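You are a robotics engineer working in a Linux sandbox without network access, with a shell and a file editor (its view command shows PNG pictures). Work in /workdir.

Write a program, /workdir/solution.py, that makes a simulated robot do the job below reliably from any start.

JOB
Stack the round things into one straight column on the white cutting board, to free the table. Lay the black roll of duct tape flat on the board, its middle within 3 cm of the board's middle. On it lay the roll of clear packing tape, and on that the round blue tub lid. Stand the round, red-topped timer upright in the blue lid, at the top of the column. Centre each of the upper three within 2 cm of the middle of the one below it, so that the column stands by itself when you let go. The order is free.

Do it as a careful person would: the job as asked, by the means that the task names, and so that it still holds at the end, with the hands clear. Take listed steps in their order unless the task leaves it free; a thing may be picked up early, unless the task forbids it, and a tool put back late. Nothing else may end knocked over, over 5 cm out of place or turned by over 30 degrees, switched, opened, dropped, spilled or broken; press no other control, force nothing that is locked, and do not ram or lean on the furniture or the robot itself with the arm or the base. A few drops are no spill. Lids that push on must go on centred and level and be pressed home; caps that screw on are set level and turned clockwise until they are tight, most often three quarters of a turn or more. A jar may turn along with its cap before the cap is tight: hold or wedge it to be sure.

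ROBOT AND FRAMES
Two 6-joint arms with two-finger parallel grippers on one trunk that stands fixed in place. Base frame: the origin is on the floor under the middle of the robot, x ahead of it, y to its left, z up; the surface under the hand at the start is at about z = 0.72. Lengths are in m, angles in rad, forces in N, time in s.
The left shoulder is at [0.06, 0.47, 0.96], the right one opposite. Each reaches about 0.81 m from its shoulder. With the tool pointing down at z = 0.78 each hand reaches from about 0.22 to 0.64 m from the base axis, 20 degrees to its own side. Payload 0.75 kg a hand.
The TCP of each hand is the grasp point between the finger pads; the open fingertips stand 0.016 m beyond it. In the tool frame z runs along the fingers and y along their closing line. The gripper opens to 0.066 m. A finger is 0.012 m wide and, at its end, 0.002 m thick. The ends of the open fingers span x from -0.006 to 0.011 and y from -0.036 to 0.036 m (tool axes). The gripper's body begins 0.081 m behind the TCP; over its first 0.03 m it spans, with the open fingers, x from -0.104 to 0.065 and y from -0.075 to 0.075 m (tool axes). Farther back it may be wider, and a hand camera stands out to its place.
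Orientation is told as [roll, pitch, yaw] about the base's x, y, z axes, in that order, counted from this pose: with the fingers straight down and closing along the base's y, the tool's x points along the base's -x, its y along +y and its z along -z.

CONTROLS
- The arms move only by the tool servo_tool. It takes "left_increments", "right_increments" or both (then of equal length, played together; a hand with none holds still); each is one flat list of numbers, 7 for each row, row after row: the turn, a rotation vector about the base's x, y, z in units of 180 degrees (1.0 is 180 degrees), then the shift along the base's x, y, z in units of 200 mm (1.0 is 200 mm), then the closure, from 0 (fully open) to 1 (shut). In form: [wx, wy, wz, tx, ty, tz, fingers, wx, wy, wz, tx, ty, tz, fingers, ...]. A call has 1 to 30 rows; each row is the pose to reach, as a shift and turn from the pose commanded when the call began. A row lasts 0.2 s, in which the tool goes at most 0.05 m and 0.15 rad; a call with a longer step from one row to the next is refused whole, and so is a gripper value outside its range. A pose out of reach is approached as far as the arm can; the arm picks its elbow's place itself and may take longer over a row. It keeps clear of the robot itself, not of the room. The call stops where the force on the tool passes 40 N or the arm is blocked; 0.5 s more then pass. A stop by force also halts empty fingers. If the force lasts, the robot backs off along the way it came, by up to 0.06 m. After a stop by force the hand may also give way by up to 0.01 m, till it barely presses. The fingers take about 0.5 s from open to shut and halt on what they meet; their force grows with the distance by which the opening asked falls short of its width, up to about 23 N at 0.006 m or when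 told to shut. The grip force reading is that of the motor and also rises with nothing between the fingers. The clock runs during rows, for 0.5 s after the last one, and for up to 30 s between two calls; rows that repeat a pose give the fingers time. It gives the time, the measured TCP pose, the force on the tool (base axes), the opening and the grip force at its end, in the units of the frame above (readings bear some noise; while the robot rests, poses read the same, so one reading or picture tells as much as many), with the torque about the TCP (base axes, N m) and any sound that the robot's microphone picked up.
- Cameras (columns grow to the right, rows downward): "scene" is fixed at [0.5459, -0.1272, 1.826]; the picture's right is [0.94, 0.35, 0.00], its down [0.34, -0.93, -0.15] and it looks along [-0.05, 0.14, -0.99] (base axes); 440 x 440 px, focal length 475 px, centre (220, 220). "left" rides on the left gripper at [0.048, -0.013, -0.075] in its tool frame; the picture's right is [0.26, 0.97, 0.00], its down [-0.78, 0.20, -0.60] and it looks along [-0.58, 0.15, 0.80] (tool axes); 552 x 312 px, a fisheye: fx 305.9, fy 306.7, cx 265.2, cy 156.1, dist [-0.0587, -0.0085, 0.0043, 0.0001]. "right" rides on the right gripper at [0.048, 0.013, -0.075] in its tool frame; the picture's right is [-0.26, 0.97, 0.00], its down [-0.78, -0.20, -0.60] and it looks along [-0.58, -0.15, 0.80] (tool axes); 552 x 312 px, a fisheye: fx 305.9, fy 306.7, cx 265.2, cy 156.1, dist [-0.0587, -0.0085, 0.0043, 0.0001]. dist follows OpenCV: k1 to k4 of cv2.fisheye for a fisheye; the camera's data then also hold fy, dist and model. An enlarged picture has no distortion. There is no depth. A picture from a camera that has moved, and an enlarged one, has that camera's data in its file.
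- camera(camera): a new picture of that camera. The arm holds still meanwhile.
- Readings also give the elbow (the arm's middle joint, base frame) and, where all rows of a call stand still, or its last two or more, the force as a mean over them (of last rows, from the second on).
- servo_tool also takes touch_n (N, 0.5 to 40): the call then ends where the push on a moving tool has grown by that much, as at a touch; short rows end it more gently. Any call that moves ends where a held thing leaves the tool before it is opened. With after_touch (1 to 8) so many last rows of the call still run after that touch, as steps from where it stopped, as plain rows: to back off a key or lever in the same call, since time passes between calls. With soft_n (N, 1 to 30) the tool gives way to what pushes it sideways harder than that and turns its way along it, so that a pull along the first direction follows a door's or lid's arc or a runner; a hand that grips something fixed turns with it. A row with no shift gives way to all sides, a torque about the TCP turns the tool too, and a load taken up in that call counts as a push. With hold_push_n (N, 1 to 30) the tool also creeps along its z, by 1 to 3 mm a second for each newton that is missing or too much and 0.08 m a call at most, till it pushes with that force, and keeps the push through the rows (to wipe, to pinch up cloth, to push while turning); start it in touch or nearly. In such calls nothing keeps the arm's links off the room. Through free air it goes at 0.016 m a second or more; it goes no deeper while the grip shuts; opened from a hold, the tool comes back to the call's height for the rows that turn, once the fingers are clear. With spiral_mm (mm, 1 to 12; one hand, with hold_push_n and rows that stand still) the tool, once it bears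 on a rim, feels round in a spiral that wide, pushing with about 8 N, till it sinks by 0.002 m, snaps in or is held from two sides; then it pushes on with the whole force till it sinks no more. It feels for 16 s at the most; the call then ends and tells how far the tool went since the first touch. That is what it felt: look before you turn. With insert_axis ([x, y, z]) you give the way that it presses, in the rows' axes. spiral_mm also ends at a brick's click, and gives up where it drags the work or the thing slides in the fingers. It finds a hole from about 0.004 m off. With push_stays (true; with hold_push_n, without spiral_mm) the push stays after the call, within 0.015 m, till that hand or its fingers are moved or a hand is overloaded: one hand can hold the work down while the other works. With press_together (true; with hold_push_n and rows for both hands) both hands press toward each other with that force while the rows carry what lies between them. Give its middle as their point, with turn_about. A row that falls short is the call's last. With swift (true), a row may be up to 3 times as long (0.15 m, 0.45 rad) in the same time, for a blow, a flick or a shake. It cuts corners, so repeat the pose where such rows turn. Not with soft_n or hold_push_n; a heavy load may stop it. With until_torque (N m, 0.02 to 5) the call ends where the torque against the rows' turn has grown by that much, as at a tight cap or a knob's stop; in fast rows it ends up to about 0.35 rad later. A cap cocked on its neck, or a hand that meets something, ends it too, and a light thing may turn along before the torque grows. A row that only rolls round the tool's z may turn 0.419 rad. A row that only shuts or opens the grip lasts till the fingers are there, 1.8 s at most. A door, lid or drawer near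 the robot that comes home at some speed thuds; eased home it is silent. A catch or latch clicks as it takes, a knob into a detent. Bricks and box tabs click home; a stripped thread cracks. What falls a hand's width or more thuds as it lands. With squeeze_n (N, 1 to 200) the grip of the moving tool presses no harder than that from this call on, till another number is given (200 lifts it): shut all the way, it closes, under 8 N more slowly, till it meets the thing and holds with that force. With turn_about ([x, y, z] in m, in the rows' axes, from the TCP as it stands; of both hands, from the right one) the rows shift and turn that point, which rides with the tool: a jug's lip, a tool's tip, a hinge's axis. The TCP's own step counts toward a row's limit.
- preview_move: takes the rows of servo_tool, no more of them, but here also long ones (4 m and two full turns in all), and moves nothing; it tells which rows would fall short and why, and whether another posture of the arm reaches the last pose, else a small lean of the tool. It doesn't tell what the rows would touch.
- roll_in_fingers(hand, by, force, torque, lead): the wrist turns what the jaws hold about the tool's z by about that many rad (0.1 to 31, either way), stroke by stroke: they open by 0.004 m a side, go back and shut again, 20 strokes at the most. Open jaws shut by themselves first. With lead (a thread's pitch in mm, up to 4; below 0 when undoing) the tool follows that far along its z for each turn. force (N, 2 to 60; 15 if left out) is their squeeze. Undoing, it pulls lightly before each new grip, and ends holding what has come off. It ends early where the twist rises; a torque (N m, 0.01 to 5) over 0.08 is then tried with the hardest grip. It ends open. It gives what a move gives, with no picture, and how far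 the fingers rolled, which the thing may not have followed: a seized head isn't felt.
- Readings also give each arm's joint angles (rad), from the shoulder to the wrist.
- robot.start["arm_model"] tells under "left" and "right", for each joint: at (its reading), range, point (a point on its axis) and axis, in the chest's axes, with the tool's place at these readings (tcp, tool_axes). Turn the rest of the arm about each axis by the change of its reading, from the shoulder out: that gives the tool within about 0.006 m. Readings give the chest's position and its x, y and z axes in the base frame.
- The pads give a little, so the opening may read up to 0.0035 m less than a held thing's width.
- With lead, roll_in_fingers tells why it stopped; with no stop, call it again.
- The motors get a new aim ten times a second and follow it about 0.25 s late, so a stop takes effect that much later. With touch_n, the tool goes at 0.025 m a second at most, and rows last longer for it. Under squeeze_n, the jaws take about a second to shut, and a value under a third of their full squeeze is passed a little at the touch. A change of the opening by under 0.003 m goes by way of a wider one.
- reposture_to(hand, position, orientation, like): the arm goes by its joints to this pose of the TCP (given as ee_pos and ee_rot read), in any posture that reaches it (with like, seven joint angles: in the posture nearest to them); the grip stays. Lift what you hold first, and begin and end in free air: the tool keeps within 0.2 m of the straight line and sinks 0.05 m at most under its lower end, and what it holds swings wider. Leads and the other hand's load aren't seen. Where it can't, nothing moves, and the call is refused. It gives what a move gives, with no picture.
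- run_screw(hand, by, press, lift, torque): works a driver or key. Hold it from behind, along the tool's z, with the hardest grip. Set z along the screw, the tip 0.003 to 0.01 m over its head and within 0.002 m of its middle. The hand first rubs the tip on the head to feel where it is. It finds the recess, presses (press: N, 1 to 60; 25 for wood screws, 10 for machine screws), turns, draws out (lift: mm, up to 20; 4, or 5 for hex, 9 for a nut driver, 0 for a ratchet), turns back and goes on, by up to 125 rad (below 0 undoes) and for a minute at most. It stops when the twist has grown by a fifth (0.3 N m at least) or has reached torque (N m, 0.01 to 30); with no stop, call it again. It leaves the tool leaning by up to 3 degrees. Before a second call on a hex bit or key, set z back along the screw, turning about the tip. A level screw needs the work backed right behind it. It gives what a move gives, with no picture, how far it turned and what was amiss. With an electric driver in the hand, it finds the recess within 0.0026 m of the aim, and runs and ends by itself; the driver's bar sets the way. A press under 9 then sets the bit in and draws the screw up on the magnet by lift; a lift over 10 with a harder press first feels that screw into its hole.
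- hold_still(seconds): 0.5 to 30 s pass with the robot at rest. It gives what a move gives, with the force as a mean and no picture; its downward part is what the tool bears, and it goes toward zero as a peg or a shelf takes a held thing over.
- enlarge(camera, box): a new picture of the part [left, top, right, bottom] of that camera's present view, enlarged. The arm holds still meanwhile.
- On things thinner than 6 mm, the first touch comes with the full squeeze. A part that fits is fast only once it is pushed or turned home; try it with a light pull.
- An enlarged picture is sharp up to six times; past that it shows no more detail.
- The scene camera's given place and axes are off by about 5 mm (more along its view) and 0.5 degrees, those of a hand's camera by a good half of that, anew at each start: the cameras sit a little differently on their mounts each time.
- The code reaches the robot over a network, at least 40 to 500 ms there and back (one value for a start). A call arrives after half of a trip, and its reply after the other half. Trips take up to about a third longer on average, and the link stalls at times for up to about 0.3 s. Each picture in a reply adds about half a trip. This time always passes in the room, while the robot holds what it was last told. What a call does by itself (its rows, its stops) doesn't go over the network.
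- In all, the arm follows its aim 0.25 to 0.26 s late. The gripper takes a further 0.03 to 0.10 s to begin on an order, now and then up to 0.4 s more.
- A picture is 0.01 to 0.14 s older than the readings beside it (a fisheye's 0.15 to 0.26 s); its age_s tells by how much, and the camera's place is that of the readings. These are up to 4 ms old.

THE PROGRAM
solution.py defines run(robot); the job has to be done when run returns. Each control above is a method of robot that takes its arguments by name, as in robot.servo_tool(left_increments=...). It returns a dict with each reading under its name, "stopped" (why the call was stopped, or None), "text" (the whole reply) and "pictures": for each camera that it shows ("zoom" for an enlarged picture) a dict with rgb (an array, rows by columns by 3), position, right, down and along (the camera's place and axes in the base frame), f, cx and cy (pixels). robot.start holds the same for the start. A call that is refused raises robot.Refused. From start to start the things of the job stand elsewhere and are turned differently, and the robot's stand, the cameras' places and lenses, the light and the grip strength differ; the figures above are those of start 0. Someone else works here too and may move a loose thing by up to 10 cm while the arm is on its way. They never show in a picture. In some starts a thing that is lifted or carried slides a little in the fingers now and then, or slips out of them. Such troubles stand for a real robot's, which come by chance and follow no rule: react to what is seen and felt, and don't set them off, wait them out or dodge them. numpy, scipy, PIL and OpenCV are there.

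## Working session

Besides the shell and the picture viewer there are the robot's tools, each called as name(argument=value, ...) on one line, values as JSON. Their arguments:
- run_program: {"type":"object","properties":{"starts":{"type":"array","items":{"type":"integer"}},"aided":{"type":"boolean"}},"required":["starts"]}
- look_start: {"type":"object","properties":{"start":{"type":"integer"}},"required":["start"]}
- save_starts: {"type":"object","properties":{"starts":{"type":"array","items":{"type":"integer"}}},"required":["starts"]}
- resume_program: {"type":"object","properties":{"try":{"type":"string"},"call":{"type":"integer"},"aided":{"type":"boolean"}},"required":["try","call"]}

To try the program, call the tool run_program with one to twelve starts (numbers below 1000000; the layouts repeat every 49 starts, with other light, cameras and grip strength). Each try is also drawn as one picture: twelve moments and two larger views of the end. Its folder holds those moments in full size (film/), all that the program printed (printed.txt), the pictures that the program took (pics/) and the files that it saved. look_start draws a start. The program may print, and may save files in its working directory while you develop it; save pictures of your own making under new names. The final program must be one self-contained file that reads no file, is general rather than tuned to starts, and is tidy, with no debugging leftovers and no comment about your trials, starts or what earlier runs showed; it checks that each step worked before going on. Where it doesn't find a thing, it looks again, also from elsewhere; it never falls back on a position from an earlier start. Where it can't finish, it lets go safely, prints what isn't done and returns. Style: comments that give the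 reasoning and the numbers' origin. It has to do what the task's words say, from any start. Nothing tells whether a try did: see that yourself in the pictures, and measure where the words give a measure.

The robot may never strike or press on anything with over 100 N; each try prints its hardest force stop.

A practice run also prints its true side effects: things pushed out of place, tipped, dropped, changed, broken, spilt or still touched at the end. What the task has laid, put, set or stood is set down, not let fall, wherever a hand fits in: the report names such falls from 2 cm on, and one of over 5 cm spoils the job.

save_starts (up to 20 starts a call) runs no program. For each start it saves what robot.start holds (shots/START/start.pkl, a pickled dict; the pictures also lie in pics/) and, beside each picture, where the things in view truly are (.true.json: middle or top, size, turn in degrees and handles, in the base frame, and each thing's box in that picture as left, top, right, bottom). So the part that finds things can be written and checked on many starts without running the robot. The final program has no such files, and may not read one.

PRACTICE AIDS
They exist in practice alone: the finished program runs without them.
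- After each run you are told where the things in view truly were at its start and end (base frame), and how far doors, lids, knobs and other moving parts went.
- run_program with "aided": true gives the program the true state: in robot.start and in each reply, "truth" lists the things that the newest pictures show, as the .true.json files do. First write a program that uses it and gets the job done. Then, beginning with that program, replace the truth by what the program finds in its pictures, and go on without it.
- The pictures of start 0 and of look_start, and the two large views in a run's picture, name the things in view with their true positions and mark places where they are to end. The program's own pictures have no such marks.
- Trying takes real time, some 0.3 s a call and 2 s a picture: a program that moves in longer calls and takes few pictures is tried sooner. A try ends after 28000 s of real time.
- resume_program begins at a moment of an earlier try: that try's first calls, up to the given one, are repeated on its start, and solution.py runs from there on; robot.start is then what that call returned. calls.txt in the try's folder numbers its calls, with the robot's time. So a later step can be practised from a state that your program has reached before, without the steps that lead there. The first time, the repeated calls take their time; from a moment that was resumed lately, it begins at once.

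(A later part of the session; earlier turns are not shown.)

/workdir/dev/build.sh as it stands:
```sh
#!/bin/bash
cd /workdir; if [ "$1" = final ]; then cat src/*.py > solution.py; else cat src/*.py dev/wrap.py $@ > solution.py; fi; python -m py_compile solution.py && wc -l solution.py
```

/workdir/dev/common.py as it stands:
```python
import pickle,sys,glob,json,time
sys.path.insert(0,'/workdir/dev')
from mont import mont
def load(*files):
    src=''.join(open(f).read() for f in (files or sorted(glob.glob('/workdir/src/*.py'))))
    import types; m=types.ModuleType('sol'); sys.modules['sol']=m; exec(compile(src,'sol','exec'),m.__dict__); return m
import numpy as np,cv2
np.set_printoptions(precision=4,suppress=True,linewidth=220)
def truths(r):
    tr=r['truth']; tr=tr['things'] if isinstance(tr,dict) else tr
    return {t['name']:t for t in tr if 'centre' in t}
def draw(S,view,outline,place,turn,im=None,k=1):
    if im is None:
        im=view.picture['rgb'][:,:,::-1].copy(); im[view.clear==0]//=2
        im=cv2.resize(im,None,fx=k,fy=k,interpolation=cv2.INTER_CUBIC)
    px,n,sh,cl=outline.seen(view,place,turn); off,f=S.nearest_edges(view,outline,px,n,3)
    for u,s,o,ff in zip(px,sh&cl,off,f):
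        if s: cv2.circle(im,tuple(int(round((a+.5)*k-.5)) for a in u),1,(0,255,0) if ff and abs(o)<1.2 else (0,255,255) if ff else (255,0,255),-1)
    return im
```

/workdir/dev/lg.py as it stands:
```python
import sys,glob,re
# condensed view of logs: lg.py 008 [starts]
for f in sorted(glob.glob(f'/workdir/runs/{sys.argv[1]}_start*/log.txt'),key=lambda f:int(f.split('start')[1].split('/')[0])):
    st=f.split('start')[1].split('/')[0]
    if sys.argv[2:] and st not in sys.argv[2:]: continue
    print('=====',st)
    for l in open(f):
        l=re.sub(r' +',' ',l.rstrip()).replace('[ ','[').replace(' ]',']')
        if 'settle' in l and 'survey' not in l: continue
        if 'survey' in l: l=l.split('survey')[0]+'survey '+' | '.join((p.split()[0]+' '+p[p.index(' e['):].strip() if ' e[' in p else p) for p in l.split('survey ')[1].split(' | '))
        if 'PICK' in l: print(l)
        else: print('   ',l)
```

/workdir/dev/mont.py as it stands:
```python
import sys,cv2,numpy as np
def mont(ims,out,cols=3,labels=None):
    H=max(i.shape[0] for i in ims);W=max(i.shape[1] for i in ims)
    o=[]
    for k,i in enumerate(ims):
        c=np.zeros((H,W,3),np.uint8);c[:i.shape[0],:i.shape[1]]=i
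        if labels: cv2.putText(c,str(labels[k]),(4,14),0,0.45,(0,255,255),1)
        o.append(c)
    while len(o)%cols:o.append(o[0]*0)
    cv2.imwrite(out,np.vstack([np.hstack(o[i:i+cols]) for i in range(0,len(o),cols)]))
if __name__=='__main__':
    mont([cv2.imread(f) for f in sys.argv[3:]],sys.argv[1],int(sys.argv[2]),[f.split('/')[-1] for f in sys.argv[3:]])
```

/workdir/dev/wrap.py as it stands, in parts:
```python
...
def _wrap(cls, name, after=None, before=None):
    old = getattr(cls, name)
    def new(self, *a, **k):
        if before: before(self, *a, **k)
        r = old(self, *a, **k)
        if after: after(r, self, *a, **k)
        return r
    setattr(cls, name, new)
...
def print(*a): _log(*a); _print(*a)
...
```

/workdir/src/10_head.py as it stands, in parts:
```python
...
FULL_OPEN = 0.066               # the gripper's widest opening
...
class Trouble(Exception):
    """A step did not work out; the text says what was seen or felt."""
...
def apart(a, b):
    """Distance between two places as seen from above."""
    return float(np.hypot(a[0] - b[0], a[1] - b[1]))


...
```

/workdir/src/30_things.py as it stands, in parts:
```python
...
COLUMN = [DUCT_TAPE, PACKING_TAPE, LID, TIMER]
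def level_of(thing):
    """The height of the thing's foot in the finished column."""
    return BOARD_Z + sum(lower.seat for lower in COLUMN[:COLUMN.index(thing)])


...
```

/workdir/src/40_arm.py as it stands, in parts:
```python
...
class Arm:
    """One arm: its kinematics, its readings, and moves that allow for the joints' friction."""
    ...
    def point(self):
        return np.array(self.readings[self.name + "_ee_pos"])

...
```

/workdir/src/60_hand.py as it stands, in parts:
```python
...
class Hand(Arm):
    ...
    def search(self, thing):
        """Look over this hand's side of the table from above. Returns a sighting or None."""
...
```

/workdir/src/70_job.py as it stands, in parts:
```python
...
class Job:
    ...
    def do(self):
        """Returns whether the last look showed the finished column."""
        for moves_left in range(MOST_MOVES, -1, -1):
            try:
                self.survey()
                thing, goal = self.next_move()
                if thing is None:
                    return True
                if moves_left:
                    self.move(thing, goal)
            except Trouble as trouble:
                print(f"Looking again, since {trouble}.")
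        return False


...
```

```bash
cd /workdir; cat > dev/holds.py <<'E'
# holds.py RUN: one line for each carry
import sys,glob,re
for f in sorted(glob.glob(f'/workdir/runs/{sys.argv[1]}_start*/log.txt'),key=lambda f:int(f.split('start')[1].split('/')[0])):
    st=f.split('start')[1].split('/')[0]
    if sys.argv[2:] and st not in sys.argv[2:]: continue
    line=''
    for l in open(f):
        l=re.sub(r' +',' ',l.rstrip()).replace('[ ','[').replace(' ]',']')
        if 'PICK' in l:
            if line: print(line)
            m=re.search(r'PICK (\w+).* (left|right) cost \S+ tilt (\S+)',l); line=f'{st:>3} {m[1][:4]} {m[2][0]} t{m[3]}'
        elif 'gripped' in l: m=re.search(r'true \[(\S+) (\S+) (\S+)\]',l); line+=f' g{float(m[3]):.0f} |'
        elif 'droop' in l: m=re.search(r'droop (\S+) (\(kept\))?.*true \[(\S+) (\S+) (\S+)\] tilt (\S+)',l); line+=f" {float(m[1]):.0f}{'k' if m[2] else ''}({float(m[5]):.0f},{m[6]})"
        elif 'down at' in l: m=re.search(r'at \[(\S+) (\S+) (\S+)\]',l); line+=f' | down {float(m[3]):.0f}'
        elif 'survey' in l and line:
            name=line.split()[1].strip(); p=[p for p in l.split('survey ')[1].split(' | ') if p.startswith(name[:3])][0]; line+=' '+p.split()[-1]
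        elif 'Looking' in l or 'STOP' in l or 'SOUND' in l: line+=' !'+l.split(']',1)[1].replace('Looking again, since ','')[:70]
    print(line)
E
python dev/holds.py 010
```

```text
  5 duct l t0.60 g35 | 2(36,3) 3(36,3) 0(35,4) | down 4 off4
  5 pack l t0.60 g34 | 10k(33,2) 10k(37,2) 10k(38,3) | down 5 off5
  5 tub r t0.38 g27 | 2(28,1) 1(27,1) 3(28,1) | down 2 off11
  5 time r t0.45 g36 | 2(36,1) 2(36,1) 4(37,1) | down 3 off7
  6 duct l t0.67 g38 | 4(40,2) 4k(38,6) 6(37,8) | down 8 off12
  6 pack l t0.67 g33 | 0(30,5) 0(28,7) 1(32,8) | down 3 off6
  6 tub r t0.60 g26 | 7(27,3) 6(26,3) 9(27,2) | down -0 off4
  6 time r t0.60 g33 | 10k(33,1) 0(32,1) 0(34,1) | down 2 off5
  7 duct l t0.30 g35 | 2(35,1) 2(35,1) 2(35,1) | down 1 off4
  7 pack l t0.22 g32 | 0(32,1) 0k(32,1) 12(32,1) | down -2 off3
  7 tub r t0.30 g25 | 8(27,3) 9(28,5) 10(30,5) | down -0 off1
  7 time r t0.38 g35 | 4(34,1) 2(34,1) 2(35,1) | down 1 off4
  8 duct l t0.60 g37 | 10k(38,1) 2(37,2) 2(38,1) | down 3 off8
  8 pack l t0.60 ! the left hand's camera does not show the packing tape where it was. off303
  8 pack l t0.60 g34 | 10k(34,0) 10k(35,1) 10k(36,1) | down -0 off3
  8 tub r t0.22 g26 | 15(31,7) 19(31,8) 20(32,8) | down -1 off2
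  8 time r t0.22 g31 | 1(30,1) 1(29,1) 1(30,2) | down -3 off7
  9 duct l t0.82 g41 | 7(44,6) 8(44,8) 8(44,8) | down 10 off14
  9 pack l t0.15 g35 | 2(35,1) 2k(35,1) 2(33,1) | down -1 off200
  9 pack r t0.45 g35 | 10k(34,2) 10k(34,3) 2(37,2) | down 1 off8
  9 tub r t0.53 g29 | 9(30,2) 11(32,3) 8(33,3) | down 4 off3
  9 time r t0.60 g28 | 7(28,1) 12(31,3) 0(34,3) | down 1 off0
 10 duct l t0.53 g39 | 1(39,1) 3(39,2) 2(38,2) | down 4 off165
 10 duct r t0.22 g38 | 3(38,1) 3(39,0) 3(38,1) | down 3 off7
 10 pack l t0.22 g36 | 4(36,1) 6(37,2) 4(38,2) | down 1 off161
 10 pack r t0.22 g34 | 0(35,1) 0k(33,1) 0k(36,0) | down -1 off3
 10 tub r t0.22 g24 | 6(28,4) 5(27,4) 7(30,5) | down -1 off4
 10 time r t0.22 g33 | 0(32,1) 1(32,1) 2(33,2) | down -1 off5
 11 duct l t0.67 g36 | 10k(39,3) 7(40,5) 8(42,5) | down 12 off15
 11 pack l t0.53 g35 | 0(34,2) 0(39,2) 6(40,4) | down 7 off3
 11 tub r t0.30 g22 | 5(24,2) 5(23,2) 7(24,2) | down -4 off3
 11 time r t0.30 g35 | 2(34,1) 3(33,1) 2(34,1) | down 0 off1
 14 duct l t0.22 g33 | 2(32,1) 1(34,1) 2(34,1) | down -2 off175
 14 duct r t0.22 g34 | 1(34,2) 0(34,1) 0(34,1) | down -0 off10
 14 pack l t0.22 g34 | 2(33,0) 1(34,1) 2(34,1) | down -1 off188
 14 pack r t0.22 g36 | 4(35,1) 3(35,1) 4(35,2) | down 1 off4
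 14 tub r t0.22 g25 | 10(27,2) 7(27,3) 8(28,3) | down -1 off6
 14 time r t0.07 g31 | 0(30,0) 0k(30,1) 0k(30,1) | down -2 off8
```

```bash
cd /workdir && cat > dev/inject.py <<'E'

# ---- dev: one injected drop ----
_rng = np.random.default_rng()
_F = dict(thing=COLUMN[_rng.choice(_THINGS)], leg=_rng.choice(_LEGS), at=_rng.uniform(*_AT), on=False, done=False, n=0)
def _carry_on(h, t, pose, plan, o, c):
    _F['on'] = t is _F['thing'] and not _F['done'] and abs(plan.goal[2] - level_of(t)) < 1e-4 and apart(plan.goal, _T['cutting board']['centre']) < 0.06; _F['n'] = 0
_wrap(Hand, 'carry', lambda *a: _F.update(on=False), _carry_on)
_send = Arm.send
def _faulty(self, rows, **k):
    if _F['on'] and np.linalg.norm(rows[-1][3:]) > 0.02:
        _F['n'] += 1
        if _F['n'] > _F['leg']:
            _F.update(on=False, done=True)
            cut = max(int(_F['at'] * len(rows)), 1); rows = list(rows[:cut + 1])
            closure = [1.0] * (len(rows) - 2) + [max(1 - (self.width + 0.006) / FULL_OPEN, 0)] * 2
            rows += [rows[-1]] * 5; closure += [closure[-1]] * 2 + [1.0] * 3
            flat_ = [float(x) for row, c in zip(rows, closure) for x in (*(row[:3] / np.pi), *(row[3:] / 0.2), c)]
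            self.readings.update(self.robot.servo_tool(**{self.name + "_increments": flat_}))
            print(f"INJECT {_F['thing'].name} leg {_F['leg']} at {_F['at']:.2f} z {self.point[2]:.3f} w {self.width:.4f}")
            raise Trouble('the held thing left the tool')
    _send(self, rows, **k)
Arm.send = _faulty
E
cat > dev/inj_a.py <<'E'
_THINGS=[1,2,3]; _LEGS=[2]; _AT=(0.1,0.8)
MOST_MOVES=8
E
dev/build.sh dev/inj_a.py dev/inject.py
```

```text
1271 solution.py
```

run_program(starts=[5,7,8,11,6,54], aided=true)

```text
start 5: the program ran to its end; ended at 273 s after 174 calls; force stops 0; side effects: none; picture: runs/011_start5/film.png
truly, at the start (base frame, m): duct tape middle [0.686, 0.256, 0.744], turned -162.0 degrees; cutting board top [0.512, -0.03, 0.731], turned -89.0 degrees; packing tape roll middle [0.358, 0.31, 0.744], turned 24.0 degrees; tub lid middle [0.684, -0.307, 0.729], turned 177.0 degrees; kitchen timer middle [0.514, -0.319, 0.737], turned 87.0 degrees; cutting board middle [0.512, -0.03, 0.726], turned -89.0 degrees; steel ruler middle [0.425, 0.158, 0.721], turned -179.0 degrees; timer dial middle [0.514, -0.319, 0.768], turned to 0.0 degrees (shut 0.0, open 355.0)
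truly, at the end (base frame, m): duct tape middle [0.519, -0.028, 0.755], turned -170.0 degrees; cutting board top [0.512, -0.03, 0.731], turned -89.0 degrees; packing tape roll middle [0.519, -0.03, 0.803], turned 91.0 degrees; tub lid middle [0.518, -0.033, 0.836], turned -152.0 degrees; kitchen timer middle [0.519, -0.032, 0.849], turned 91.0 degrees; tape machine lever middle [0.418, -0.695, 0.833], turned to -0.0 degrees (shut 0.0, open 65.0); tape machine cover middle [0.363, -0.605, 0.799], turned to -0.0 degrees (shut 0.0, open 105.0); glue gun switch middle [0.412, -0.828, 0.83], slid to 0.0 (shut 0.0, open 0.007); glue stick in the gun middle [0.383, -0.877, 0.825], slid to 0.0 (shut 0.0, open 0.055); hot glue gun middle [0.428, -0.8, 0.774], turned 60.0 degrees; tape machine middle [0.408, -0.605, 0.76], turned -90.0 degrees; glue gun trigger middle [0.422, -0.81, 0.763], turned to -0.0 degrees (shut 0.0, open 20.0); pencil middle [0.43, -0.465, 0.724], turned 7.0 degrees; hot glue gun plug middle [0.41, -1.078, 0.86], turned -180.0 degrees; hot glue gun cord middle [0.407, -1.0, 0.744]; five-cornered cardboard offcut middle [0.505, -0.916, 0.722], turned -78.0 degrees
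truly, parts that move: timer dial turns from 0 (shut) to 355 (open) degrees: 0 at the start, 0 to 0 on the way, 0 at the end; tape machine lever turns from 0 (shut) to 65 (open) degrees: -0 at the start, -0 to -0 on the way, -0 at the end; tape machine cover turns from 0 (shut) to 105 (open) degrees: -0 at the start, -0 to -0 on the way, -0 at the end; glue gun switch slides from 0 (shut) to 7 (open) mm: 0 at the start, 0 to 0 on the way, 0 at the end; glue stick in the gun slides from 0 (shut) to 55 (open) mm: 0 at the start, 0 to 0 on the way, 0 at the end; glue gun trigger turns from 0 (shut) to 20 (open) degrees: -0 at the start, -0 to -0 on the way, -0 at the end; loose tape end turns from -12 (shut) to 100 (open) degrees: -0 at the start, -1.7 to -0 on the way, -1.6 at the end; bend of the front tape strip turns from 0 (shut) to 100 (open) degrees: -0.2 at the start, -0.2 to -0.2 on the way, -0.2 at the end
Looking again, since stopped in row 15 (right hand): the held thing left the tool; the commanded pose is now the measured one.
INJECT timer leg 2 at 0.65 z 0.937 w 0.0002
Looking again, since the held thing left the tool.
The column stands.

start 7: the program ran to its end; ended at 433 s after 272 calls; force stops 0; side effects: none; picture: runs/011_start7/film.png
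truly, at the start (base frame, m): duct tape middle [0.66, 0.324, 0.744], turned -14.0 degrees; cutting board top [0.438, 0.02, 0.731], turned -93.0 degrees; packing tape roll middle [0.446, 0.317, 0.744], turned -115.0 degrees; tub lid middle [0.594, -0.333, 0.729], turned -92.0 degrees; kitchen timer middle [0.468, -0.267, 0.737], turned -137.0 degrees; loose tape end middle [0.508, 0.352, 0.744], turned to 0.0 degrees (shut -12.0, open 100.0); steel ruler middle [0.456, 0.214, 0.721], turned -180.0 degrees; cutting board middle [0.438, 0.02, 0.726], turned -93.0 degrees; timer dial middle [0.468, -0.267, 0.768], turned to 0.0 degrees (shut 0.0, open 355.0)
truly, at the end (base frame, m): duct tape middle [0.44, 0.016, 0.755], turned -39.0 degrees; packing tape roll middle [0.437, 0.013, 0.803], turned -150.0 degrees; tub lid middle [0.44, 0.002, 0.836], turned -82.0 degrees; kitchen timer middle [0.435, 0.013, 0.849], turned -142.0 degrees; tape machine lever middle [0.418, -0.695, 0.833], turned to -0.0 degrees (shut 0.0, open 65.0); tape machine cover middle [0.363, -0.605, 0.799], turned to -0.0 degrees (shut 0.0, open 105.0); glue gun switch middle [0.411, -0.828, 0.83], slid to 0.0 (shut 0.0, open 0.007); glue stick in the gun middle [0.383, -0.877, 0.825], slid to 0.0 (shut 0.0, open 0.055); hot glue gun middle [0.428, -0.8, 0.774], turned 60.0 degrees; tape machine middle [0.408, -0.605, 0.76], turned -90.0 degrees; glue gun trigger middle [0.422, -0.81, 0.763], turned to -0.0 degrees (shut 0.0, open 20.0); pencil middle [0.43, -0.465, 0.724], turned 7.0 degrees; hot glue gun plug middle [0.41, -1.078, 0.86], turned 180.0 degrees; hot glue gun cord middle [0.407, -1.0, 0.744]; five-cornered cardboard offcut middle [0.505, -0.916, 0.722], turned -78.0 degrees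; marker pen middle [0.615, -0.681, 0.729], turned -55.0 degrees
truly, parts that move: loose tape end turns from -12 (shut) to 100 (open) degrees: 0 at the start, -0.3 to 0 on the way, -0.3 at the end; timer dial turns from 0 (shut) to 355 (open) degrees: 0 at the start, 0 to 0 on the way, 0 at the end; tape machine lever turns from 0 (shut) to 65 (open) degrees: -0 at the start, -0 to -0 on the way, -0 at the end; tape machine cover turns from 0 (shut) to 105 (open) degrees: -0 at the start, -0 to -0 on the way, -0 at the end; glue gun switch slides from 0 (shut) to 7 (open) mm: 0 at the start, 0 to 0 on the way, 0 at the end; glue stick in the gun slides from 0 (shut) to 55 (open) mm: 0 at the start, 0 to 0 on the way, 0 at the end; glue gun trigger turns from 0 (shut) to 20 (open) degrees: -0 at the start, -0 to -0 on the way, -0 at the end; end of the front tape strip turns from 0 (shut) to 150 (open) degrees: -0.1 at the start, -0.1 to -0.1 on the way, -0.1 at the end
INJECT timer leg 2 at 0.61 z 0.925 w 0.0001
Looking again, since the held thing left the tool.
The column stands.

start 8: the program ran to its end; ended at 273 s after 186 calls; force stops 0; side effects: none; picture: runs/011_start8/film.png
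truly, at the start (base frame, m): duct tape middle [0.659, 0.292, 0.744], turned -89.0 degrees; cutting board top [0.479, -0.056, 0.731], turned -88.0 degrees; packing tape roll middle [0.473, 0.236, 0.744], turned 14.0 degrees; tub lid middle [0.614, -0.314, 0.729], turned -79.0 degrees; kitchen timer middle [0.422, -0.325, 0.737], turned 180.0 degrees; loose tape end middle [0.407, 0.262, 0.744], turned to 0.0 degrees (shut -12.0, open 100.0); cutting board middle [0.479, -0.056, 0.726], turned -88.0 degrees; steel ruler middle [0.456, 0.151, 0.721], turned -179.0 degrees; timer dial middle [0.422, -0.325, 0.768], turned to 0.0 degrees (shut 0.0, open 355.0)
truly, at the end (base frame, m): duct tape middle [0.487, -0.06, 0.755], turned -117.0 degrees; cutting board top [0.479, -0.056, 0.731], turned -87.0 degrees; packing tape roll middle [0.486, -0.06, 0.803], turned 56.0 degrees; tub lid middle [0.481, -0.065, 0.836], turned -8.0 degrees; kitchen timer middle [0.486, -0.059, 0.849], turned -164.0 degrees; glue gun switch middle [0.412, -0.778, 0.83], slid to 0.0 (shut 0.0, open 0.007); tape machine lever middle [0.418, -0.645, 0.833], turned to -0.0 degrees (shut 0.0, open 65.0); glue stick in the gun middle [0.383, -0.827, 0.825], slid to 0.0 (shut 0.0, open 0.055); tape machine cover middle [0.363, -0.555, 0.799], turned to -0.0 degrees (shut 0.0, open 105.0); hot glue gun middle [0.428, -0.75, 0.774], turned 60.0 degrees; glue gun trigger middle [0.422, -0.76, 0.763], turned to -0.0 degrees (shut 0.0, open 20.0); tape machine middle [0.408, -0.555, 0.76], turned -90.0 degrees; hot glue gun plug middle [0.41, -1.028, 0.86], turned -180.0 degrees; hot glue gun cord middle [0.407, -0.95, 0.744]; five-cornered cardboard offcut middle [0.505, -0.866, 0.722], turned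 -78.0 degrees; pencil middle [0.43, -0.415, 0.724], turned 7.0 degrees
truly, parts that move: loose tape end turns from -12 (shut) to 100 (open) degrees: 0 at the start, -0.9 to 0 on the way, -0.9 at the end; timer dial turns from 0 (shut) to 355 (open) degrees: 0 at the start, 0 to 0 on the way, 0 at the end; glue gun switch slides from 0 (shut) to 7 (open) mm: 0 at the start, 0 to 0 on the way, 0 at the end; tape machine lever turns from 0 (shut) to 65 (open) degrees: -0 at the start, -0 to -0 on the way, -0 at the end; glue stick in the gun slides from 0 (shut) to 55 (open) mm: 0 at the start, 0 to 0 on the way, 0 at the end; tape machine cover turns from 0 (shut) to 105 (open) degrees: -0 at the start, -0 to -0 on the way, -0 at the end; glue gun trigger turns from 0 (shut) to 20 (open) degrees: -0 at the start, -0 to -0 on the way, -0 at the end; end of the front tape strip turns from 0 (shut) to 150 (open) degrees: -0.1 at the start, -0.1 to -0.1 on the way, -0.1 at the end
Looking again, since the right hand's camera does not show the tub lid where it was.
INJECT timer leg 2 at 0.39 z 0.922 w 0.0001
Looking again, since the held thing left the tool.
The column stands.

start 11: the program ran to its end; ended at 404 s after 213 calls; force stops 0; side effects: timer tipped; pencil was pushed out of place; timer was dropped, not set down; picture: runs/011_start11/film.png
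truly, at the start (base frame, m): duct tape middle [0.735, 0.321, 0.744], turned -94.0 degrees; cutting board top [0.479, -0.029, 0.731], turned -88.0 degrees; packing tape roll middle [0.433, 0.381, 0.744], turned -84.0 degrees; tub lid middle [0.618, -0.282, 0.729], turned -81.0 degrees; kitchen timer middle [0.483, -0.262, 0.737], turned 106.0 degrees; loose tape end middle [0.468, 0.443, 0.744], turned to 0.0 degrees (shut -12.0, open 100.0); steel ruler middle [0.456, 0.178, 0.721], turned -179.0 degrees; cutting board middle [0.479, -0.029, 0.726], turned -88.0 degrees; tape strip middle [0.594, 0.523, 0.72], turned -110.0 degrees; timer dial middle [0.483, -0.262, 0.768], turned to 0.0 degrees (shut 0.0, open 355.0); pencil middle [0.43, -0.365, 0.724], turned 7.0 degrees
truly, at the end (base frame, m): duct tape middle [0.484, -0.033, 0.755], turned -141.0 degrees; packing tape roll middle [0.483, -0.043, 0.803], turned 158.0 degrees; tub lid middle [0.491, -0.044, 0.837], turned -65.0 degrees; kitchen timer middle [0.431, -0.397, 0.751], turned 97.0 degrees; glue gun switch middle [0.412, -0.728, 0.83], slid to 0.0 (shut 0.0, open 0.007); glue stick in the gun middle [0.383, -0.777, 0.825], slid to 0.0 (shut 0.0, open 0.055); tape machine lever middle [0.418, -0.595, 0.833], turned to -0.0 degrees (shut 0.0, open 65.0); hot glue gun middle [0.428, -0.7, 0.774], turned 60.0 degrees; glue gun trigger middle [0.422, -0.71, 0.763], turned to -0.0 degrees (shut 0.0, open 20.0); tape machine cover middle [0.363, -0.505, 0.799], turned to -0.0 degrees (shut 0.0, open 105.0); hot glue gun plug middle [0.41, -0.978, 0.86], turned -180.0 degrees; tape machine middle [0.409, -0.505, 0.76], turned -90.0 degrees; hot glue gun cord middle [0.407, -0.9, 0.744]; five-cornered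 cardboard offcut middle [0.505, -0.816, 0.722], turned -78.0 degrees; timer dial middle [0.401, -0.401, 0.751], turned to 0.2 degrees (shut 0.0, open 355.0); pencil middle [0.427, -0.428, 0.724], turned -1.0 degrees
truly, parts that move: loose tape end turns from -12 (shut) to 100 (open) degrees: 0 at the start, 0 to 12.2 on the way, 12.2 at the end; timer dial turns from 0 (shut) to 355 (open) degrees: 0 at the start, 0 to 0.2 on the way, 0.2 at the end; glue stick in the gun slides from 0 (shut) to 55 (open) mm: 0 at the start, 0 to 0 on the way, 0 at the end; tape machine lever turns from 0 (shut) to 65 (open) degrees: -0 at the start, -0 to -0 on the way, -0 at the end; tape machine cover turns from 0 (shut) to 105 (open) degrees: -0 at the start, -0 to -0 on the way, -0 at the end; guest score wheel turns from 0 (shut) to 300 (open) degrees: 0 at the start, 0 to 0 on the way, 0 at the end; end of the front tape strip turns from 0 (shut) to 150 (open) degrees: -0.1 at the start, -0.1 to -0.1 on the way, -0.1 at the end; end of the middle tape strip turns from 0 (shut) to 150 (open) degrees: -24 at the start, -24 to -24 on the way, -24 at the end
Looking again, since the duct tape has slipped from the fingers.
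Looking again, since stopped in row 1 (left hand): the held thing left the tool; the commanded pose is now the measured one.
INJECT timer leg 2 at 0.20 z 0.926 w 0.0000
Looking again, since the held thing left the tool.
Looking again, since no camera shows the timer standing on the table.
Looking again, since no camera shows the timer standing on the table.
Looking again, since no camera shows the timer standing on the table.
Not done.

start 6: the program ran to its end; ended at 380 s after 224 calls; force stops 0; side effects: tape roll doesn't lie flat; packing tape roll was let fall 5 cm into its place; picture: runs/011_start6/film.png
truly, at the start (base frame, m): duct tape middle [0.596, 0.325, 0.744], turned 106.0 degrees; cutting board top [0.549, -0.001, 0.731], turned -85.0 degrees; packing tape roll middle [0.428, 0.37, 0.744], turned 68.0 degrees; tub lid middle [0.678, -0.274, 0.729], turned 98.0 degrees; kitchen timer middle [0.469, -0.231, 0.737], turned 73.0 degrees; loose tape end middle [0.369, 0.331, 0.744], turned to 0.0 degrees (shut -12.0, open 100.0); timer dial middle [0.469, -0.231, 0.768], turned to 0.0 degrees (shut 0.0, open 355.0); cutting board middle [0.549, -0.001, 0.726], turned -85.0 degrees; steel ruler middle [0.501, 0.208, 0.721], turned -180.0 degrees
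truly, at the end (base frame, m): duct tape middle [0.547, 0.007, 0.755], turned 157.0 degrees; cutting board top [0.549, -0.001, 0.731], turned -85.0 degrees; packing tape roll middle [0.537, 0.1, 0.781], turned 118.0 degrees; tub lid middle [0.678, -0.274, 0.729], turned 98.0 degrees; kitchen timer middle [0.469, -0.231, 0.737], turned 73.0 degrees; tape machine lever middle [0.418, -0.645, 0.833], turned to -0.0 degrees (shut 0.0, open 65.0); glue gun switch middle [0.411, -0.778, 0.83], slid to 0.0 (shut 0.0, open 0.007); glue stick in the gun middle [0.383, -0.827, 0.825], slid to 0.0 (shut 0.0, open 0.055); tape machine cover middle [0.363, -0.555, 0.799], turned to -0.0 degrees (shut 0.0, open 105.0); hot glue gun middle [0.428, -0.75, 0.774], turned 60.0 degrees; glue gun trigger middle [0.422, -0.76, 0.763], turned to -0.0 degrees (shut 0.0, open 20.0); tape machine middle [0.408, -0.555, 0.76], turned -90.0 degrees; hot glue gun plug middle [0.41, -1.028, 0.86], turned 180.0 degrees; hot glue gun cord middle [0.407, -0.95, 0.744]; five-cornered cardboard offcut middle [0.505, -0.866, 0.722], turned -78.0 degrees; pencil middle [0.43, -0.415, 0.724], turned 7.0 degrees
truly, parts that move: loose tape end turns from -12 (shut) to 100 (open) degrees: 0 at the start, -5.6 to 0 on the way, -5.6 at the end; timer dial turns from 0 (shut) to 355 (open) degrees: 0 at the start, 0 to 0 on the way, 0 at the end; tape machine lever turns from 0 (shut) to 65 (open) degrees: -0 at the start, -0 to -0 on the way, -0 at the end; glue gun switch slides from 0 (shut) to 7 (open) mm: 0 at the start, 0 to 0 on the way, 0 at the end; glue stick in the gun slides from 0 (shut) to 55 (open) mm: 0 at the start, 0 to 0 on the way, 0 at the end; tape machine cover turns from 0 (shut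) to 105 (open) degrees: -0 at the start, -0 to -0 on the way, -0 at the end; glue gun trigger turns from 0 (shut) to 20 (open) degrees: -0 at the start, -0 to -0 on the way, -0 at the end; bend of the front tape strip turns from 0 (shut) to 100 (open) degrees: -0.2 at the start, -0.2 to -0.2 on the way, -0.2 at the end
Looking again, since the left hand's camera does not show the packing tape where it was.
INJECT packing tape leg 2 at 0.63 z 0.866 w 0.0000
Looking again, since the held thing left the tool.
Looking again, since no camera shows the packing tape standing on the table.
Looking again, since no camera shows the packing tape standing on the table.
Looking again, since no camera shows the packing tape standing on the table.
Looking again, since no camera shows the packing tape standing on the table.
Looking again, since no camera shows the packing tape standing on the table.
Not done.

start 54: the program ran to its end; ended at 344 s after 177 calls; force stops 0; side effects: none; picture: runs/011_start54/film.png
truly, at the start (base frame, m): duct tape middle [0.686, 0.256, 0.744], turned -162.0 degrees; cutting board top [0.512, -0.03, 0.731], turned -89.0 degrees; packing tape roll middle [0.358, 0.31, 0.744], turned 23.0 degrees; tub lid middle [0.684, -0.307, 0.729], turned 177.0 degrees; kitchen timer middle [0.514, -0.319, 0.737], turned 87.0 degrees; cutting board middle [0.512, -0.03, 0.726], turned -89.0 degrees; steel ruler middle [0.425, 0.158, 0.721], turned -180.0 degrees; timer dial middle [0.514, -0.319, 0.768], turned to 0.0 degrees (shut 0.0, open 355.0); loose tape end middle [0.288, 0.324, 0.744], turned to -0.0 degrees (shut -12.0, open 100.0)
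truly, at the end (base frame, m): duct tape middle [0.511, -0.042, 0.755], turned 133.0 degrees; packing tape roll middle [0.511, -0.033, 0.803], turned 64.0 degrees; tub lid middle [0.518, -0.035, 0.836], turned -144.0 degrees; kitchen timer middle [0.512, -0.036, 0.849], turned 132.0 degrees; tape machine lever middle [0.418, -0.695, 0.833], turned to -0.0 degrees (shut 0.0, open 65.0); tape machine cover middle [0.363, -0.605, 0.799], turned to -0.0 degrees (shut 0.0, open 105.0); glue gun switch middle [0.411, -0.828, 0.83], slid to 0.0 (shut 0.0, open 0.007); glue stick in the gun middle [0.383, -0.877, 0.825], slid to 0.0 (shut 0.0, open 0.055); hot glue gun middle [0.428, -0.8, 0.774], turned 60.0 degrees; tape machine middle [0.408, -0.605, 0.76], turned -90.0 degrees; glue gun trigger middle [0.422, -0.81, 0.763], turned to -0.0 degrees (shut 0.0, open 20.0); pencil middle [0.43, -0.465, 0.724], turned 7.0 degrees; hot glue gun plug middle [0.41, -1.078, 0.86], turned 180.0 degrees; hot glue gun cord middle [0.407, -1.0, 0.744]; five-cornered cardboard offcut middle [0.505, -0.916, 0.722], turned -78.0 degrees; cardboard patch middle [0.6, -0.762, 0.722], turned -5.0 degrees
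truly, parts that move: timer dial turns from 0 (shut) to 355 (open) degrees: 0 at the start, 0 to 0 on the way, 0 at the end; loose tape end turns from -12 (shut) to 100 (open) degrees: -0 at the start, -0.4 to 0.8 on the way, 0.7 at the end; tape machine lever turns from 0 (shut) to 65 (open) degrees: -0 at the start, -0 to -0 on the way, -0 at the end; tape machine cover turns from 0 (shut) to 105 (open) degrees: -0 at the start, -0 to -0 on the way, -0 at the end; glue gun switch slides from 0 (shut) to 7 (open) mm: 0 at the start, 0 to 0 on the way, 0 at the end; glue stick in the gun slides from 0 (shut) to 55 (open) mm: 0 at the start, 0 to 0 on the way, 0 at the end; glue gun trigger turns from 0 (shut) to 20 (open) degrees: -0 at the start, -0 to -0 on the way, -0 at the end; bend of the front tape strip turns from 0 (shut) to 100 (open) degrees: -0.2 at the start, -0.2 to -0.2 on the way, -0.2 at the end
INJECT packing tape leg 2 at 0.29 z 0.870 w 0.0000
Looking again, since the held thing left the tool.
The column stands.
```

```bash
cd /workdir && python dev/holds.py 011; python dev/lg.py 011 11 | head -32 | cut -c1-190
```

```text
  5 duct l t0.60 g39 | 3(40,2) 4(39,2) 4(39,1) | down 5 off7
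  5 pack l t0.60 g32 | 10k(32,2) 10k(36,1) 10k(36,2) | down -0 off4
  5 tub r t0.38 g28 | 7(31,4) 7(30,4) 9(33,4) | down 2 off5
  5 time r t0.45 g37 | 3(37,1) ! STOP stopped in row 15 (right hand): the held thing left the tool; th ! stopped in row 15 (right hand): the held thing left the tool; the com ! the held thing left the tool. off148
  5 time r t0.45 g33 | 0(33,1) 0k(32,0) 0(34,0) | down -0 off2
  6 duct l t0.67 g40 | 11(44,9) 13(41,12) 13(40,14) | down 17 off26
  6 duct r t0.67 g39 | 7(42,5) 8(41,6) | down 12 off10
  6 pack l t0.53 ! the left hand's camera does not show the packing tape where it was. off418
  6 pack l t0.53 g40 | 4(37,3) 3(36,4) ! the held thing left the tool. ! no camera shows the packing tape standing on the table. ! no camera shows the packing tape standing on the table. ! no camera shows the packing tape standing on the table. ! no camera shows the packing tape standing on the table. ! no camera shows the packing tape standing on the table.
  7 duct l t0.30 g36 | 3(36,2) 3(36,1) 10(36,5) | down 3 off5
  7 pack l t0.22 g34 | 0(33,1) 0k(33,1) 13(33,1) | down -2 off4
  7 tub r t0.30 g26 | 9(27,2) 9(27,3) 11(29,3) | down 0 off5
  7 time r t0.38 g32 | 0(32,1) 0k(31,1) ! the held thing left the tool. off19
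  7 time l t0.30 g32 | 2(31,1) 1(32,0) 0(32,0) | down 1 off203
  7 tub l t0.22 g25 | 6(27,3) 7(28,3) | down -0 off10
  7 time l t0.30 g36 | 5(37,1) 4(36,0) 7(37,0) | down 4 off12
  8 duct l t0.60 g38 | 3(37,2) 3(37,1) 2(38,1) | down 4 off11
  8 pack l t0.60 g36 | 10k(36,2) 10k(37,0) 10k(37,1) | down 2 off1
  8 tub r t0.22 ! the right hand's camera does not show the tub lid where it was. off344
  8 tub r t0.45 g22 | 10(26,5) 10(27,6) 13(29,7) | down -3 off9
  8 time r t0.22 g32 | 2(30,1) 1(30,1) ! SOUND heard: thud ! the held thing left the tool. off97
  8 time r t0.22 g33 | 7(32,1) 4(33,1) | down -0 off8
 11 duct l t0.67 g36 | ! the duct tape has slipped from the fingers. ! STOP stopped in row 1 (left hand): the held thing left the tool; the  ! stopped in row 1 (left hand): the held thing left the tool; the comma off444
 11 duct l t0.75 g38 | 10k(40,2) 2(42,2) 7(42,5) | down 11 off6
 11 pack l t0.45 g33 | 2(34,1) 16(46,5) 16k(49,7) | down 14 off7
 11 tub r t0.30 g22 | 7(22,2) 12(30,1) 12(29,1) | down 3 off7
 11 time r t0.30 g34 | 0(33,1) 1(34,2) ! the held thing left the tool. ! no camera shows the timer standing on the table. ! no camera shows the timer standing on the table. ! no camera shows the timer standing on the table.
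 54 duct l t0.67 g38 | 7(41,4) 9(43,6) 8(43,6) | down 10 off8
 54 pack l t0.60 g36 | 10k(35,1) 10k(40,2) ! SOUND heard: thud ! the held thing left the tool. off114
 54 pack r t0.60 g38 | 5(39,1) 6(39,5) | down 8 off9
 54 tub r t0.38 g26 | 1(28,2) 3(29,2) 6(29,2) | down 1 off7
 54 time r t0.38 g37 | 2(36,1) 2(36,1) 4(37,0) | down 3 off6
===== 11
    [7 10] survey duct e[-3. -0.5 0.] l4/0 off436 | pack e[-4.1 -1.1 0.] l0/0 off309 | tub e[-1. -3.9 0.] l1/0 off692 | time e[-1.6 -3.9 0.] l1/0 off137 | board [479. -29.]
[7 10] PICK duct tape left cost 0.59 tilt 0.67 side 1 h 0.17->-0.79 [732. 320.5 720.] -> [476. -32.8 731.5] want [12. 48. 35.5]
    [9 24] sight d [2.8 1.4 0.7] e [-0.2 0.9 0.7]
    [12 29] sight d [0.8 -0.3 0.5] e [0.6 0.6 1.2]
    [14 36] gripped w 23.4 tcp-true [6.9 44.8 35.9] F 25.2
    [15 38] Looking again, since the duct tape has slipped from the fingers.
    [16 39] STOP stopped in row 1 (left hand): the held thing left the tool; the commanded pose is now the measured one
    [16 39] Looking again, since stopped in row 1 (left hand): the held thing left the tool; the commanded pose is now the measured one.
    [23 47] survey duct e[-2.9 -0.9 0.] l4/0 off444 | pack e[-4.2 -1.2 0.] l0/0 off315 | tub e[-1. -3.9 0.] l1/0 off692 | time e[-1.6 -3.9 0.] l1/0 off137 | board [479. -29.]
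[23 47] PICK duct tape left cost 0.84 tilt 0.75 side 1 h 0.17->-1.13 [739.1 325.1 720.] -> [476. -32.9 731.5] want [13.8 48. 35.9]
    [25 56] sight d [-0.5 0.6 0.7] e [0.2 0.8 0.7]
    [29 63] sight d [-0.2 -0.6 0.7] e [0. 0.2 1.4]
    [32 71] gripped w 21.7 tcp-true [5.4 44. 38.2] F 24.5
    [34 73] droop 10.0 (kept) w 20.4 tcp-true [4.6 44.2 40.3] tilt 2
    [38 81] droop 1.9 w 20.4 tcp-true [5.3 45.7 41.8] tilt 2
    [43 89] droop 6.9 w 19.9 tcp-true [5. 45.6 42.2] tilt 5
    [52 102] feel True [-3.7 -4.7 -0.2 0.1 0. -0.1]
    [52 102] down at [1. 2.4 11.3] w 19.9
    [61 117] survey duct e[-2.1 -2.6 0.5] l0/0 off6 | pack e[-4.2 -1.2 0.] l0/0 off419 | tub e[-1.2 -3.9 0.] l1/0 off692 | time e[-1.6 -3.9 0.] l1/0 off137 | board [479. -29.]
[61 117] PICK packing tape left cost 0.36 tilt 0.45 side -1 h 0.61->-1.31 [428.8 379.8 720.] -> [481.9 -35.6 779.5] want [7.6 -45. 35.9]
    [63 126] sight d [1.6 -2.7 -1.9] e [-1.5 -0.9 -1.9]
    [67 132] sight d [-1. -0.5 0.3] e [-2.5 -1.5 -1.5]
    [70 140] gripped w 15.2 tcp-true [-1.4 -44.8 33.2] F 25.1
    [72 142] droop 1.5 w 15.2 tcp-true [-1.4 -45.5 33.6] tilt 1
    [77 150] droop 16.3 w 14.6 tcp-true [-0.7 -47.5 46.3] tilt 5
    [81 157] droop 16.3 (kept) w 14.1 tcp-true [-0.7 -46.5 48.7] tilt 7
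    [90 170] feel True [-2.8 -4.2 -2.3 -0.9 -1.6 -0.4 -1.7 -0.7]
    [90 170] down at [-0.1 -3.4 14.1] w 14.1
    [99 185] survey duct e[-2.1 -2.6 0.5] l0/0 off6 | pack e[-1.9 -3. 0.5] l0/0 off7 | tub e[-1.1 -3.9 0.] l1/0 off280 | time e[-1.6 -3.9 0.] l1/0 off137 | board [479. -29.]
[99 185] PICK tub lid right cost 0.14 tilt 0.30 side -1 h 0.44->0.70 [616.9 -285.9 720.] -> [480.1 -42. 827.5] want [0.7 -54. 25.6]
    [101 194] sight d [-0.4 6.1 -0.3] e [-1. 8.8 -0.3]
```

```bash
cd /workdir && cat > dev/bias.py <<'E'
import sys,glob,re,numpy as np
np.set_printoptions(precision=1,suppress=True)
num=lambda s:np.array([float(x) for x in s.split()])
rows=[]
for run in sys.argv[1:]:
  for f in glob.glob(f'/workdir/runs/{run}_start*/log.txt'):
    cur=None
    for l in open(f):
        if 'PICK' in l:
            m=re.search(r'PICK (\w+).* (left|right) cost \S+ tilt (\S+) side (\S+) h (\S+)->(\S+) \[(.*?)\] -> \[(.*?)\] want \[(.*?)\]',l)
            cur=dict(n=m[1][:3],arm=m[2][0],tilt=float(m[3]),side=int(m[4]),h=float(m[6]),goal=num(m[8]),want=num(m[9]),frm=num(m[7]))
        elif cur and 'down at' in l: cur['down']=num(re.search(r'at \[(.*?)\]',l)[1])
        elif cur and ('droop' in l or 'carried' in l) and 'true' in l: cur['held']=num(re.search(r'true \[(.*?)\]',l)[1])
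        elif cur and 'gripped' in l: cur['grip']=num(re.search(r'true \[(.*?)\]',l)[1])
        elif cur and 'survey' in l:
            if 'down' in cur and 'held' in cur:
                p=[p for p in l.split('survey ')[1].split(' | ') if p.startswith(cur['n'])][0]
                e=num(re.search(r'\[(.*?)\]',p)[1])-cur['goal']; z=(e[0]+1j*e[1])*np.exp(-1j*cur['h']); d=(cur['down'][0]+1j*cur['down'][1])*np.exp(-1j*cur['h'])
                rows.append((cur['n'],cur['tilt'],cur['side'],z.real,z.imag,(cur['want']-cur['held'])[0],(cur['want']-cur['grip'])[0],d.real,e[0],e[1],cur['arm']=='l',cur['down'][2]))
            cur=None
for n in ('duc','pac','tub','tim'):
    for lo,hi in ((0,.42),(.42,1.1)):
        r=np.array([x[1:] for x in rows if x[0]==n and lo<=x[1]<hi],float)
        if len(r): print(n,lo,len(r),'ahead %.1f±%.1f'%(r[:,2].mean(),r[:,2].std()),'left*side %.1f±%.1f'%((r[:,3]*(r[:,1]+(r[:,1]==0))).mean(),r[:,3].std()),'held-ahead %.1f±%.1f gripped-ahead %.1f down-ahead %.1f'%(r[:,4].mean(),r[:,4].std(),r[:,5].mean(),r[:,6].mean()),'base xy %.1f %.1f'%(r[:,7].mean(),r[:,8].mean()),'max %.0f'%np.hypot(r[:,2],r[:,3]).max(),'downz %.1f±%.1f'%(r[:,10].mean(),r[:,10].std()))
E
python dev/bias.py 010 011; echo; python dev/bias.py 008 009
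```

```text
duc 0 5 ahead 6.2±2.0 left*side 0.4±1.8 held-ahead 4.3±1.4 gripped-ahead 3.3 down-ahead 2.3 base xy 4.8 -1.6 max 10 downz 0.8±1.9
duc 0.42 12 ahead 9.2±6.1 left*side 1.4±4.6 held-ahead 7.6±1.7 gripped-ahead 6.1 down-ahead 1.9 base xy 7.0 -3.5 max 26 downz 8.4±4.2
pac 0 7 ahead 2.8±2.0 left*side -1.2±3.9 held-ahead 3.4±2.8 gripped-ahead 2.7 down-ahead 2.1 base xy 0.7 -1.7 max 8 downz -0.7±1.2
pac 0.42 9 ahead 3.4±2.9 left*side 1.2±3.3 held-ahead 6.5±2.5 gripped-ahead 5.4 down-ahead 1.1 base xy 0.7 -0.6 max 9 downz 4.5±4.5
tub 0 11 ahead 1.8±5.0 left*side 2.1±2.2 held-ahead 1.6±4.0 gripped-ahead 1.9 down-ahead 2.1 base xy 1.9 -1.8 max 11 downz 0.0±1.6
tub 0.42 3 ahead -2.4±4.6 left*side 0.5±2.6 held-ahead 1.3±3.6 gripped-ahead -2.5 down-ahead 2.6 base xy -1.3 -2.0 max 9 downz 0.3±2.8
tim 0 9 ahead 2.9±5.8 left*side 2.1±1.5 held-ahead 0.4±3.4 gripped-ahead -0.2 down-ahead 2.2 base xy 1.2 4.8 max 10 downz 0.3±2.2
tim 0.42 4 ahead -0.6±3.1 left*side 1.3±2.0 held-ahead -1.4±1.8 gripped-ahead -0.8 down-ahead 1.8 base xy -1.3 0.5 max 5 downz 1.4±1.3

duc 0 9 ahead 6.4±2.2 left*side 1.9±3.1 held-ahead 4.2±2.0 gripped-ahead 3.1 down-ahead 1.3 base xy 4.8 -1.0 max 9 downz 1.4±2.2
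duc 0.42 8 ahead 10.7±5.1 left*side -1.2±5.0 held-ahead 7.1±3.8 gripped-ahead 5.6 down-ahead 1.7 base xy 8.0 -4.7 max 22 downz 6.7±6.1
pac 0 13 ahead 2.3±3.5 left*side 0.4±3.0 held-ahead 3.4±2.0 gripped-ahead 2.9 down-ahead 1.9 base xy -0.1 -1.2 max 12 downz -0.5±2.2
pac 0.42 5 ahead 3.9±1.7 left*side 6.3±7.7 held-ahead 7.6±4.5 gripped-ahead 4.0 down-ahead 1.1 base xy 2.5 2.9 max 14 downz 5.2±4.4
tub 0 6 ahead 0.4±4.7 left*side -0.1±2.6 held-ahead 4.2±2.4 gripped-ahead 3.9 down-ahead 1.5 base xy -0.3 1.3 max 9 downz -1.6±1.8
tub 0.42 6 ahead 3.7±8.0 left*side 0.0±3.8 held-ahead 2.7±1.5 gripped-ahead 3.6 down-ahead 2.1 base xy 1.7 3.5 max 22 downz 4.9±4.7
tim 0 9 ahead -0.3±3.3 left*side 1.1±3.2 held-ahead -0.4±2.7 gripped-ahead -1.0 down-ahead 2.6 base xy -1.1 0.6 max 6 downz 2.1±3.8
tim 0.42 2 ahead -6.7±0.8 left*side -3.5±2.7 held-ahead -3.3±3.2 gripped-ahead 4.6 down-ahead -0.6 base xy -6.7 -2.3 max 10 downz 6.7±3.9
```

```bash
cd /workdir && cat > dev/moves.py <<'E'
# moves.py RUN...: things that jumped while the empty hand was on its way to them
import sys,glob,re,numpy as np
num=lambda s:np.array([float(x) for x in s.split()])
sh=lambda p:min(np.hypot(p[0]-60,p[1]-s*470) for s in (1,-1))
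for run in sys.argv[1:]:
  for f in sorted(glob.glob(f'/workdir/runs/{run}_start*/log.txt')):
    last=None;held=None
    for l in open(f):
        if 'PICK' in l: cur=l.split('PICK ')[1][:3]
        if 'gripped' in l: held=cur
        if 'survey' in l:
            now={p[:3]:num(re.search(r'\[(.*?)\]',p)[1]) for p in l.split('survey ')[1].split(' | ') if ' e[' in p}
            if last:
                for k in now:
                    d=now[k]-last[k]
                    if k!=held and np.hypot(*d[:2])>12: print(f.split('/')[-2],k,'during',cur,'held' if held else 'empty',last[k].round(),'by',d.round(),f'{np.hypot(*d[:2]):.0f}mm shoulder {sh(last[k]):.0f}->{sh(now[k]):.0f}')
            last=now;held=None
E
python dev/moves.py 008 009 010 011; python - <<'E'
import sys; sys.path.insert(0,'/workdir/dev')
from common import *
import os
R={}
for s in range(39):
    f=glob.glob(f'/workdir/shots/{s}/pics/*scene*.true.json')[0]
    tr=json.load(open(f)); tr=tr['things'] if isinstance(tr,dict) else tr
    for t in tr:
        if t['name'] in('duct tape','packing tape roll','tub lid','kitchen timer') and 'centre' in t:
            p=t['centre']; R.setdefault(t['name'],[]).append(round(min(np.hypot(p[0]-.06,p[1]-k*.47) for k in (1,-1))*1000))
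for k,v in R.items(): print(k,sorted(v))
E
```

```text
008_start0 pac during pac empty [324. 332. 720.] by [48. 36.  0.] 60mm shoulder 298->328
009_start1 duc during duc empty [676. 309. 720.] by [ 41. -45.   0.] 61mm shoulder 637->689
009_start13 pac during pac empty [556. 338. 720.] by [-85.  31.   0.] 90mm shoulder 513->423
009_start28 pac during pac empty [367. 385. 720.] by [ 62. -75.   0.] 97mm shoulder 318->402
009_start4 duc during duc empty [351. -45. 732.] by [-25. -93.   0.] 96mm shoulder 515->426
009_start9 tub during duc held [ 685. -278.  720.] by [ -6. -30.   0.] 30mm shoulder 654->641
009_start9 tim during duc held [ 545. -246.  720.] by [ -7. -25.   0.] 26mm shoulder 534->518
009_start9 duc during duc empty [544. -31. 732.] by [ 12. -55.   0.] 56mm shoulder 654->627
010_start8 pac during pac empty [464. 231. 720.] by [54.  6.  0.] 54mm shoulder 470->514
011_start6 pac during pac empty [433. 365. 720.] by [28. 43.  0.] 52mm shoulder 387->405
011_start7 tub during tim held [432.  26. 828.] by [-2. 15.  0.] 15mm shoulder 579->566
011_start8 tub during tub empty [ 610. -321.  720.] by [91. -7.  0.] 91mm shoulder 570->657
duct tape [469, 480, 483, 489, 522, 529, 551, 555, 561, 576, 584, 585, 591, 595, 600, 600, 600, 618, 625, 625, 626, 631, 633, 637, 641, 642, 644, 644, 660, 662, 662, 664, 668, 677, 678, 691, 699, 704, 705]
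packing tape roll [304, 308, 320, 326, 327, 327, 338, 341, 343, 343, 344, 345, 355, 357, 359, 363, 363, 365, 367, 369, 376, 377, 381, 381, 381, 383, 386, 388, 413, 415, 422, 431, 441, 442, 442, 450, 475, 492, 523]
tub lid [439, 481, 505, 506, 515, 524, 524, 539, 545, 546, 551, 551, 557, 565, 565, 572, 576, 585, 588, 589, 592, 595, 595, 597, 608, 615, 618, 626, 627, 630, 632, 638, 640, 645, 648, 649, 652, 665, 676]
kitchen timer [294, 298, 307, 309, 317, 317, 328, 330, 331, 335, 350, 358, 360, 363, 370, 370, 371, 375, 376, 378, 389, 390, 391, 392, 406, 414, 439, 440, 444, 444, 452, 454, 456, 461, 471, 474, 478, 501, 534]
```

```bash
cd /workdir && python - <<'E'
import sys; sys.path.insert(0,'/workdir/dev')
from common import *
ims=[];lab=[]
for run,name in (('011_start6','packing tape roll'),('011_start11','kitchen timer')):
    start,P=pickle.load(open(f'/workdir/runs/{run}/pics.pkl','rb'))
    sc=[(n,r) for n,k,h,r in P if 'scene' in r['pictures']][-1]
    print(truths(sc[1]).get(name))
    ims.append(sc[1]['pictures']['scene']['rgb'][:,:,::-1]); lab.append(run)
    zs=[(n,r) for n,k,h,r in P if 'zoom' in r['pictures'] and n>sc[0] and name in truths(r)]
    for n,r in zs[:1]: ims.append(cv2.resize(r['pictures']['zoom']['rgb'][:,:,::-1],(440,440))); lab.append(n)
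mont(ims,'/tmp/show.png',4,lab)
E
```

```text
{'name': 'packing tape roll', 'centre': [0.537, 0.1, 0.781], 'size': [0.105, 0.105, 0.048], 'yaw': 118.0, 'tilt': 34, 'foot_top_z': [0.724, 0.837]}
{'name': 'kitchen timer', 'centre': [0.431, -0.397, 0.751], 'size': [0.062, 0.062, 0.034], 'yaw': 97.0, 'tilt': 90, 'foot_top_z': [0.716, 0.786]}
```

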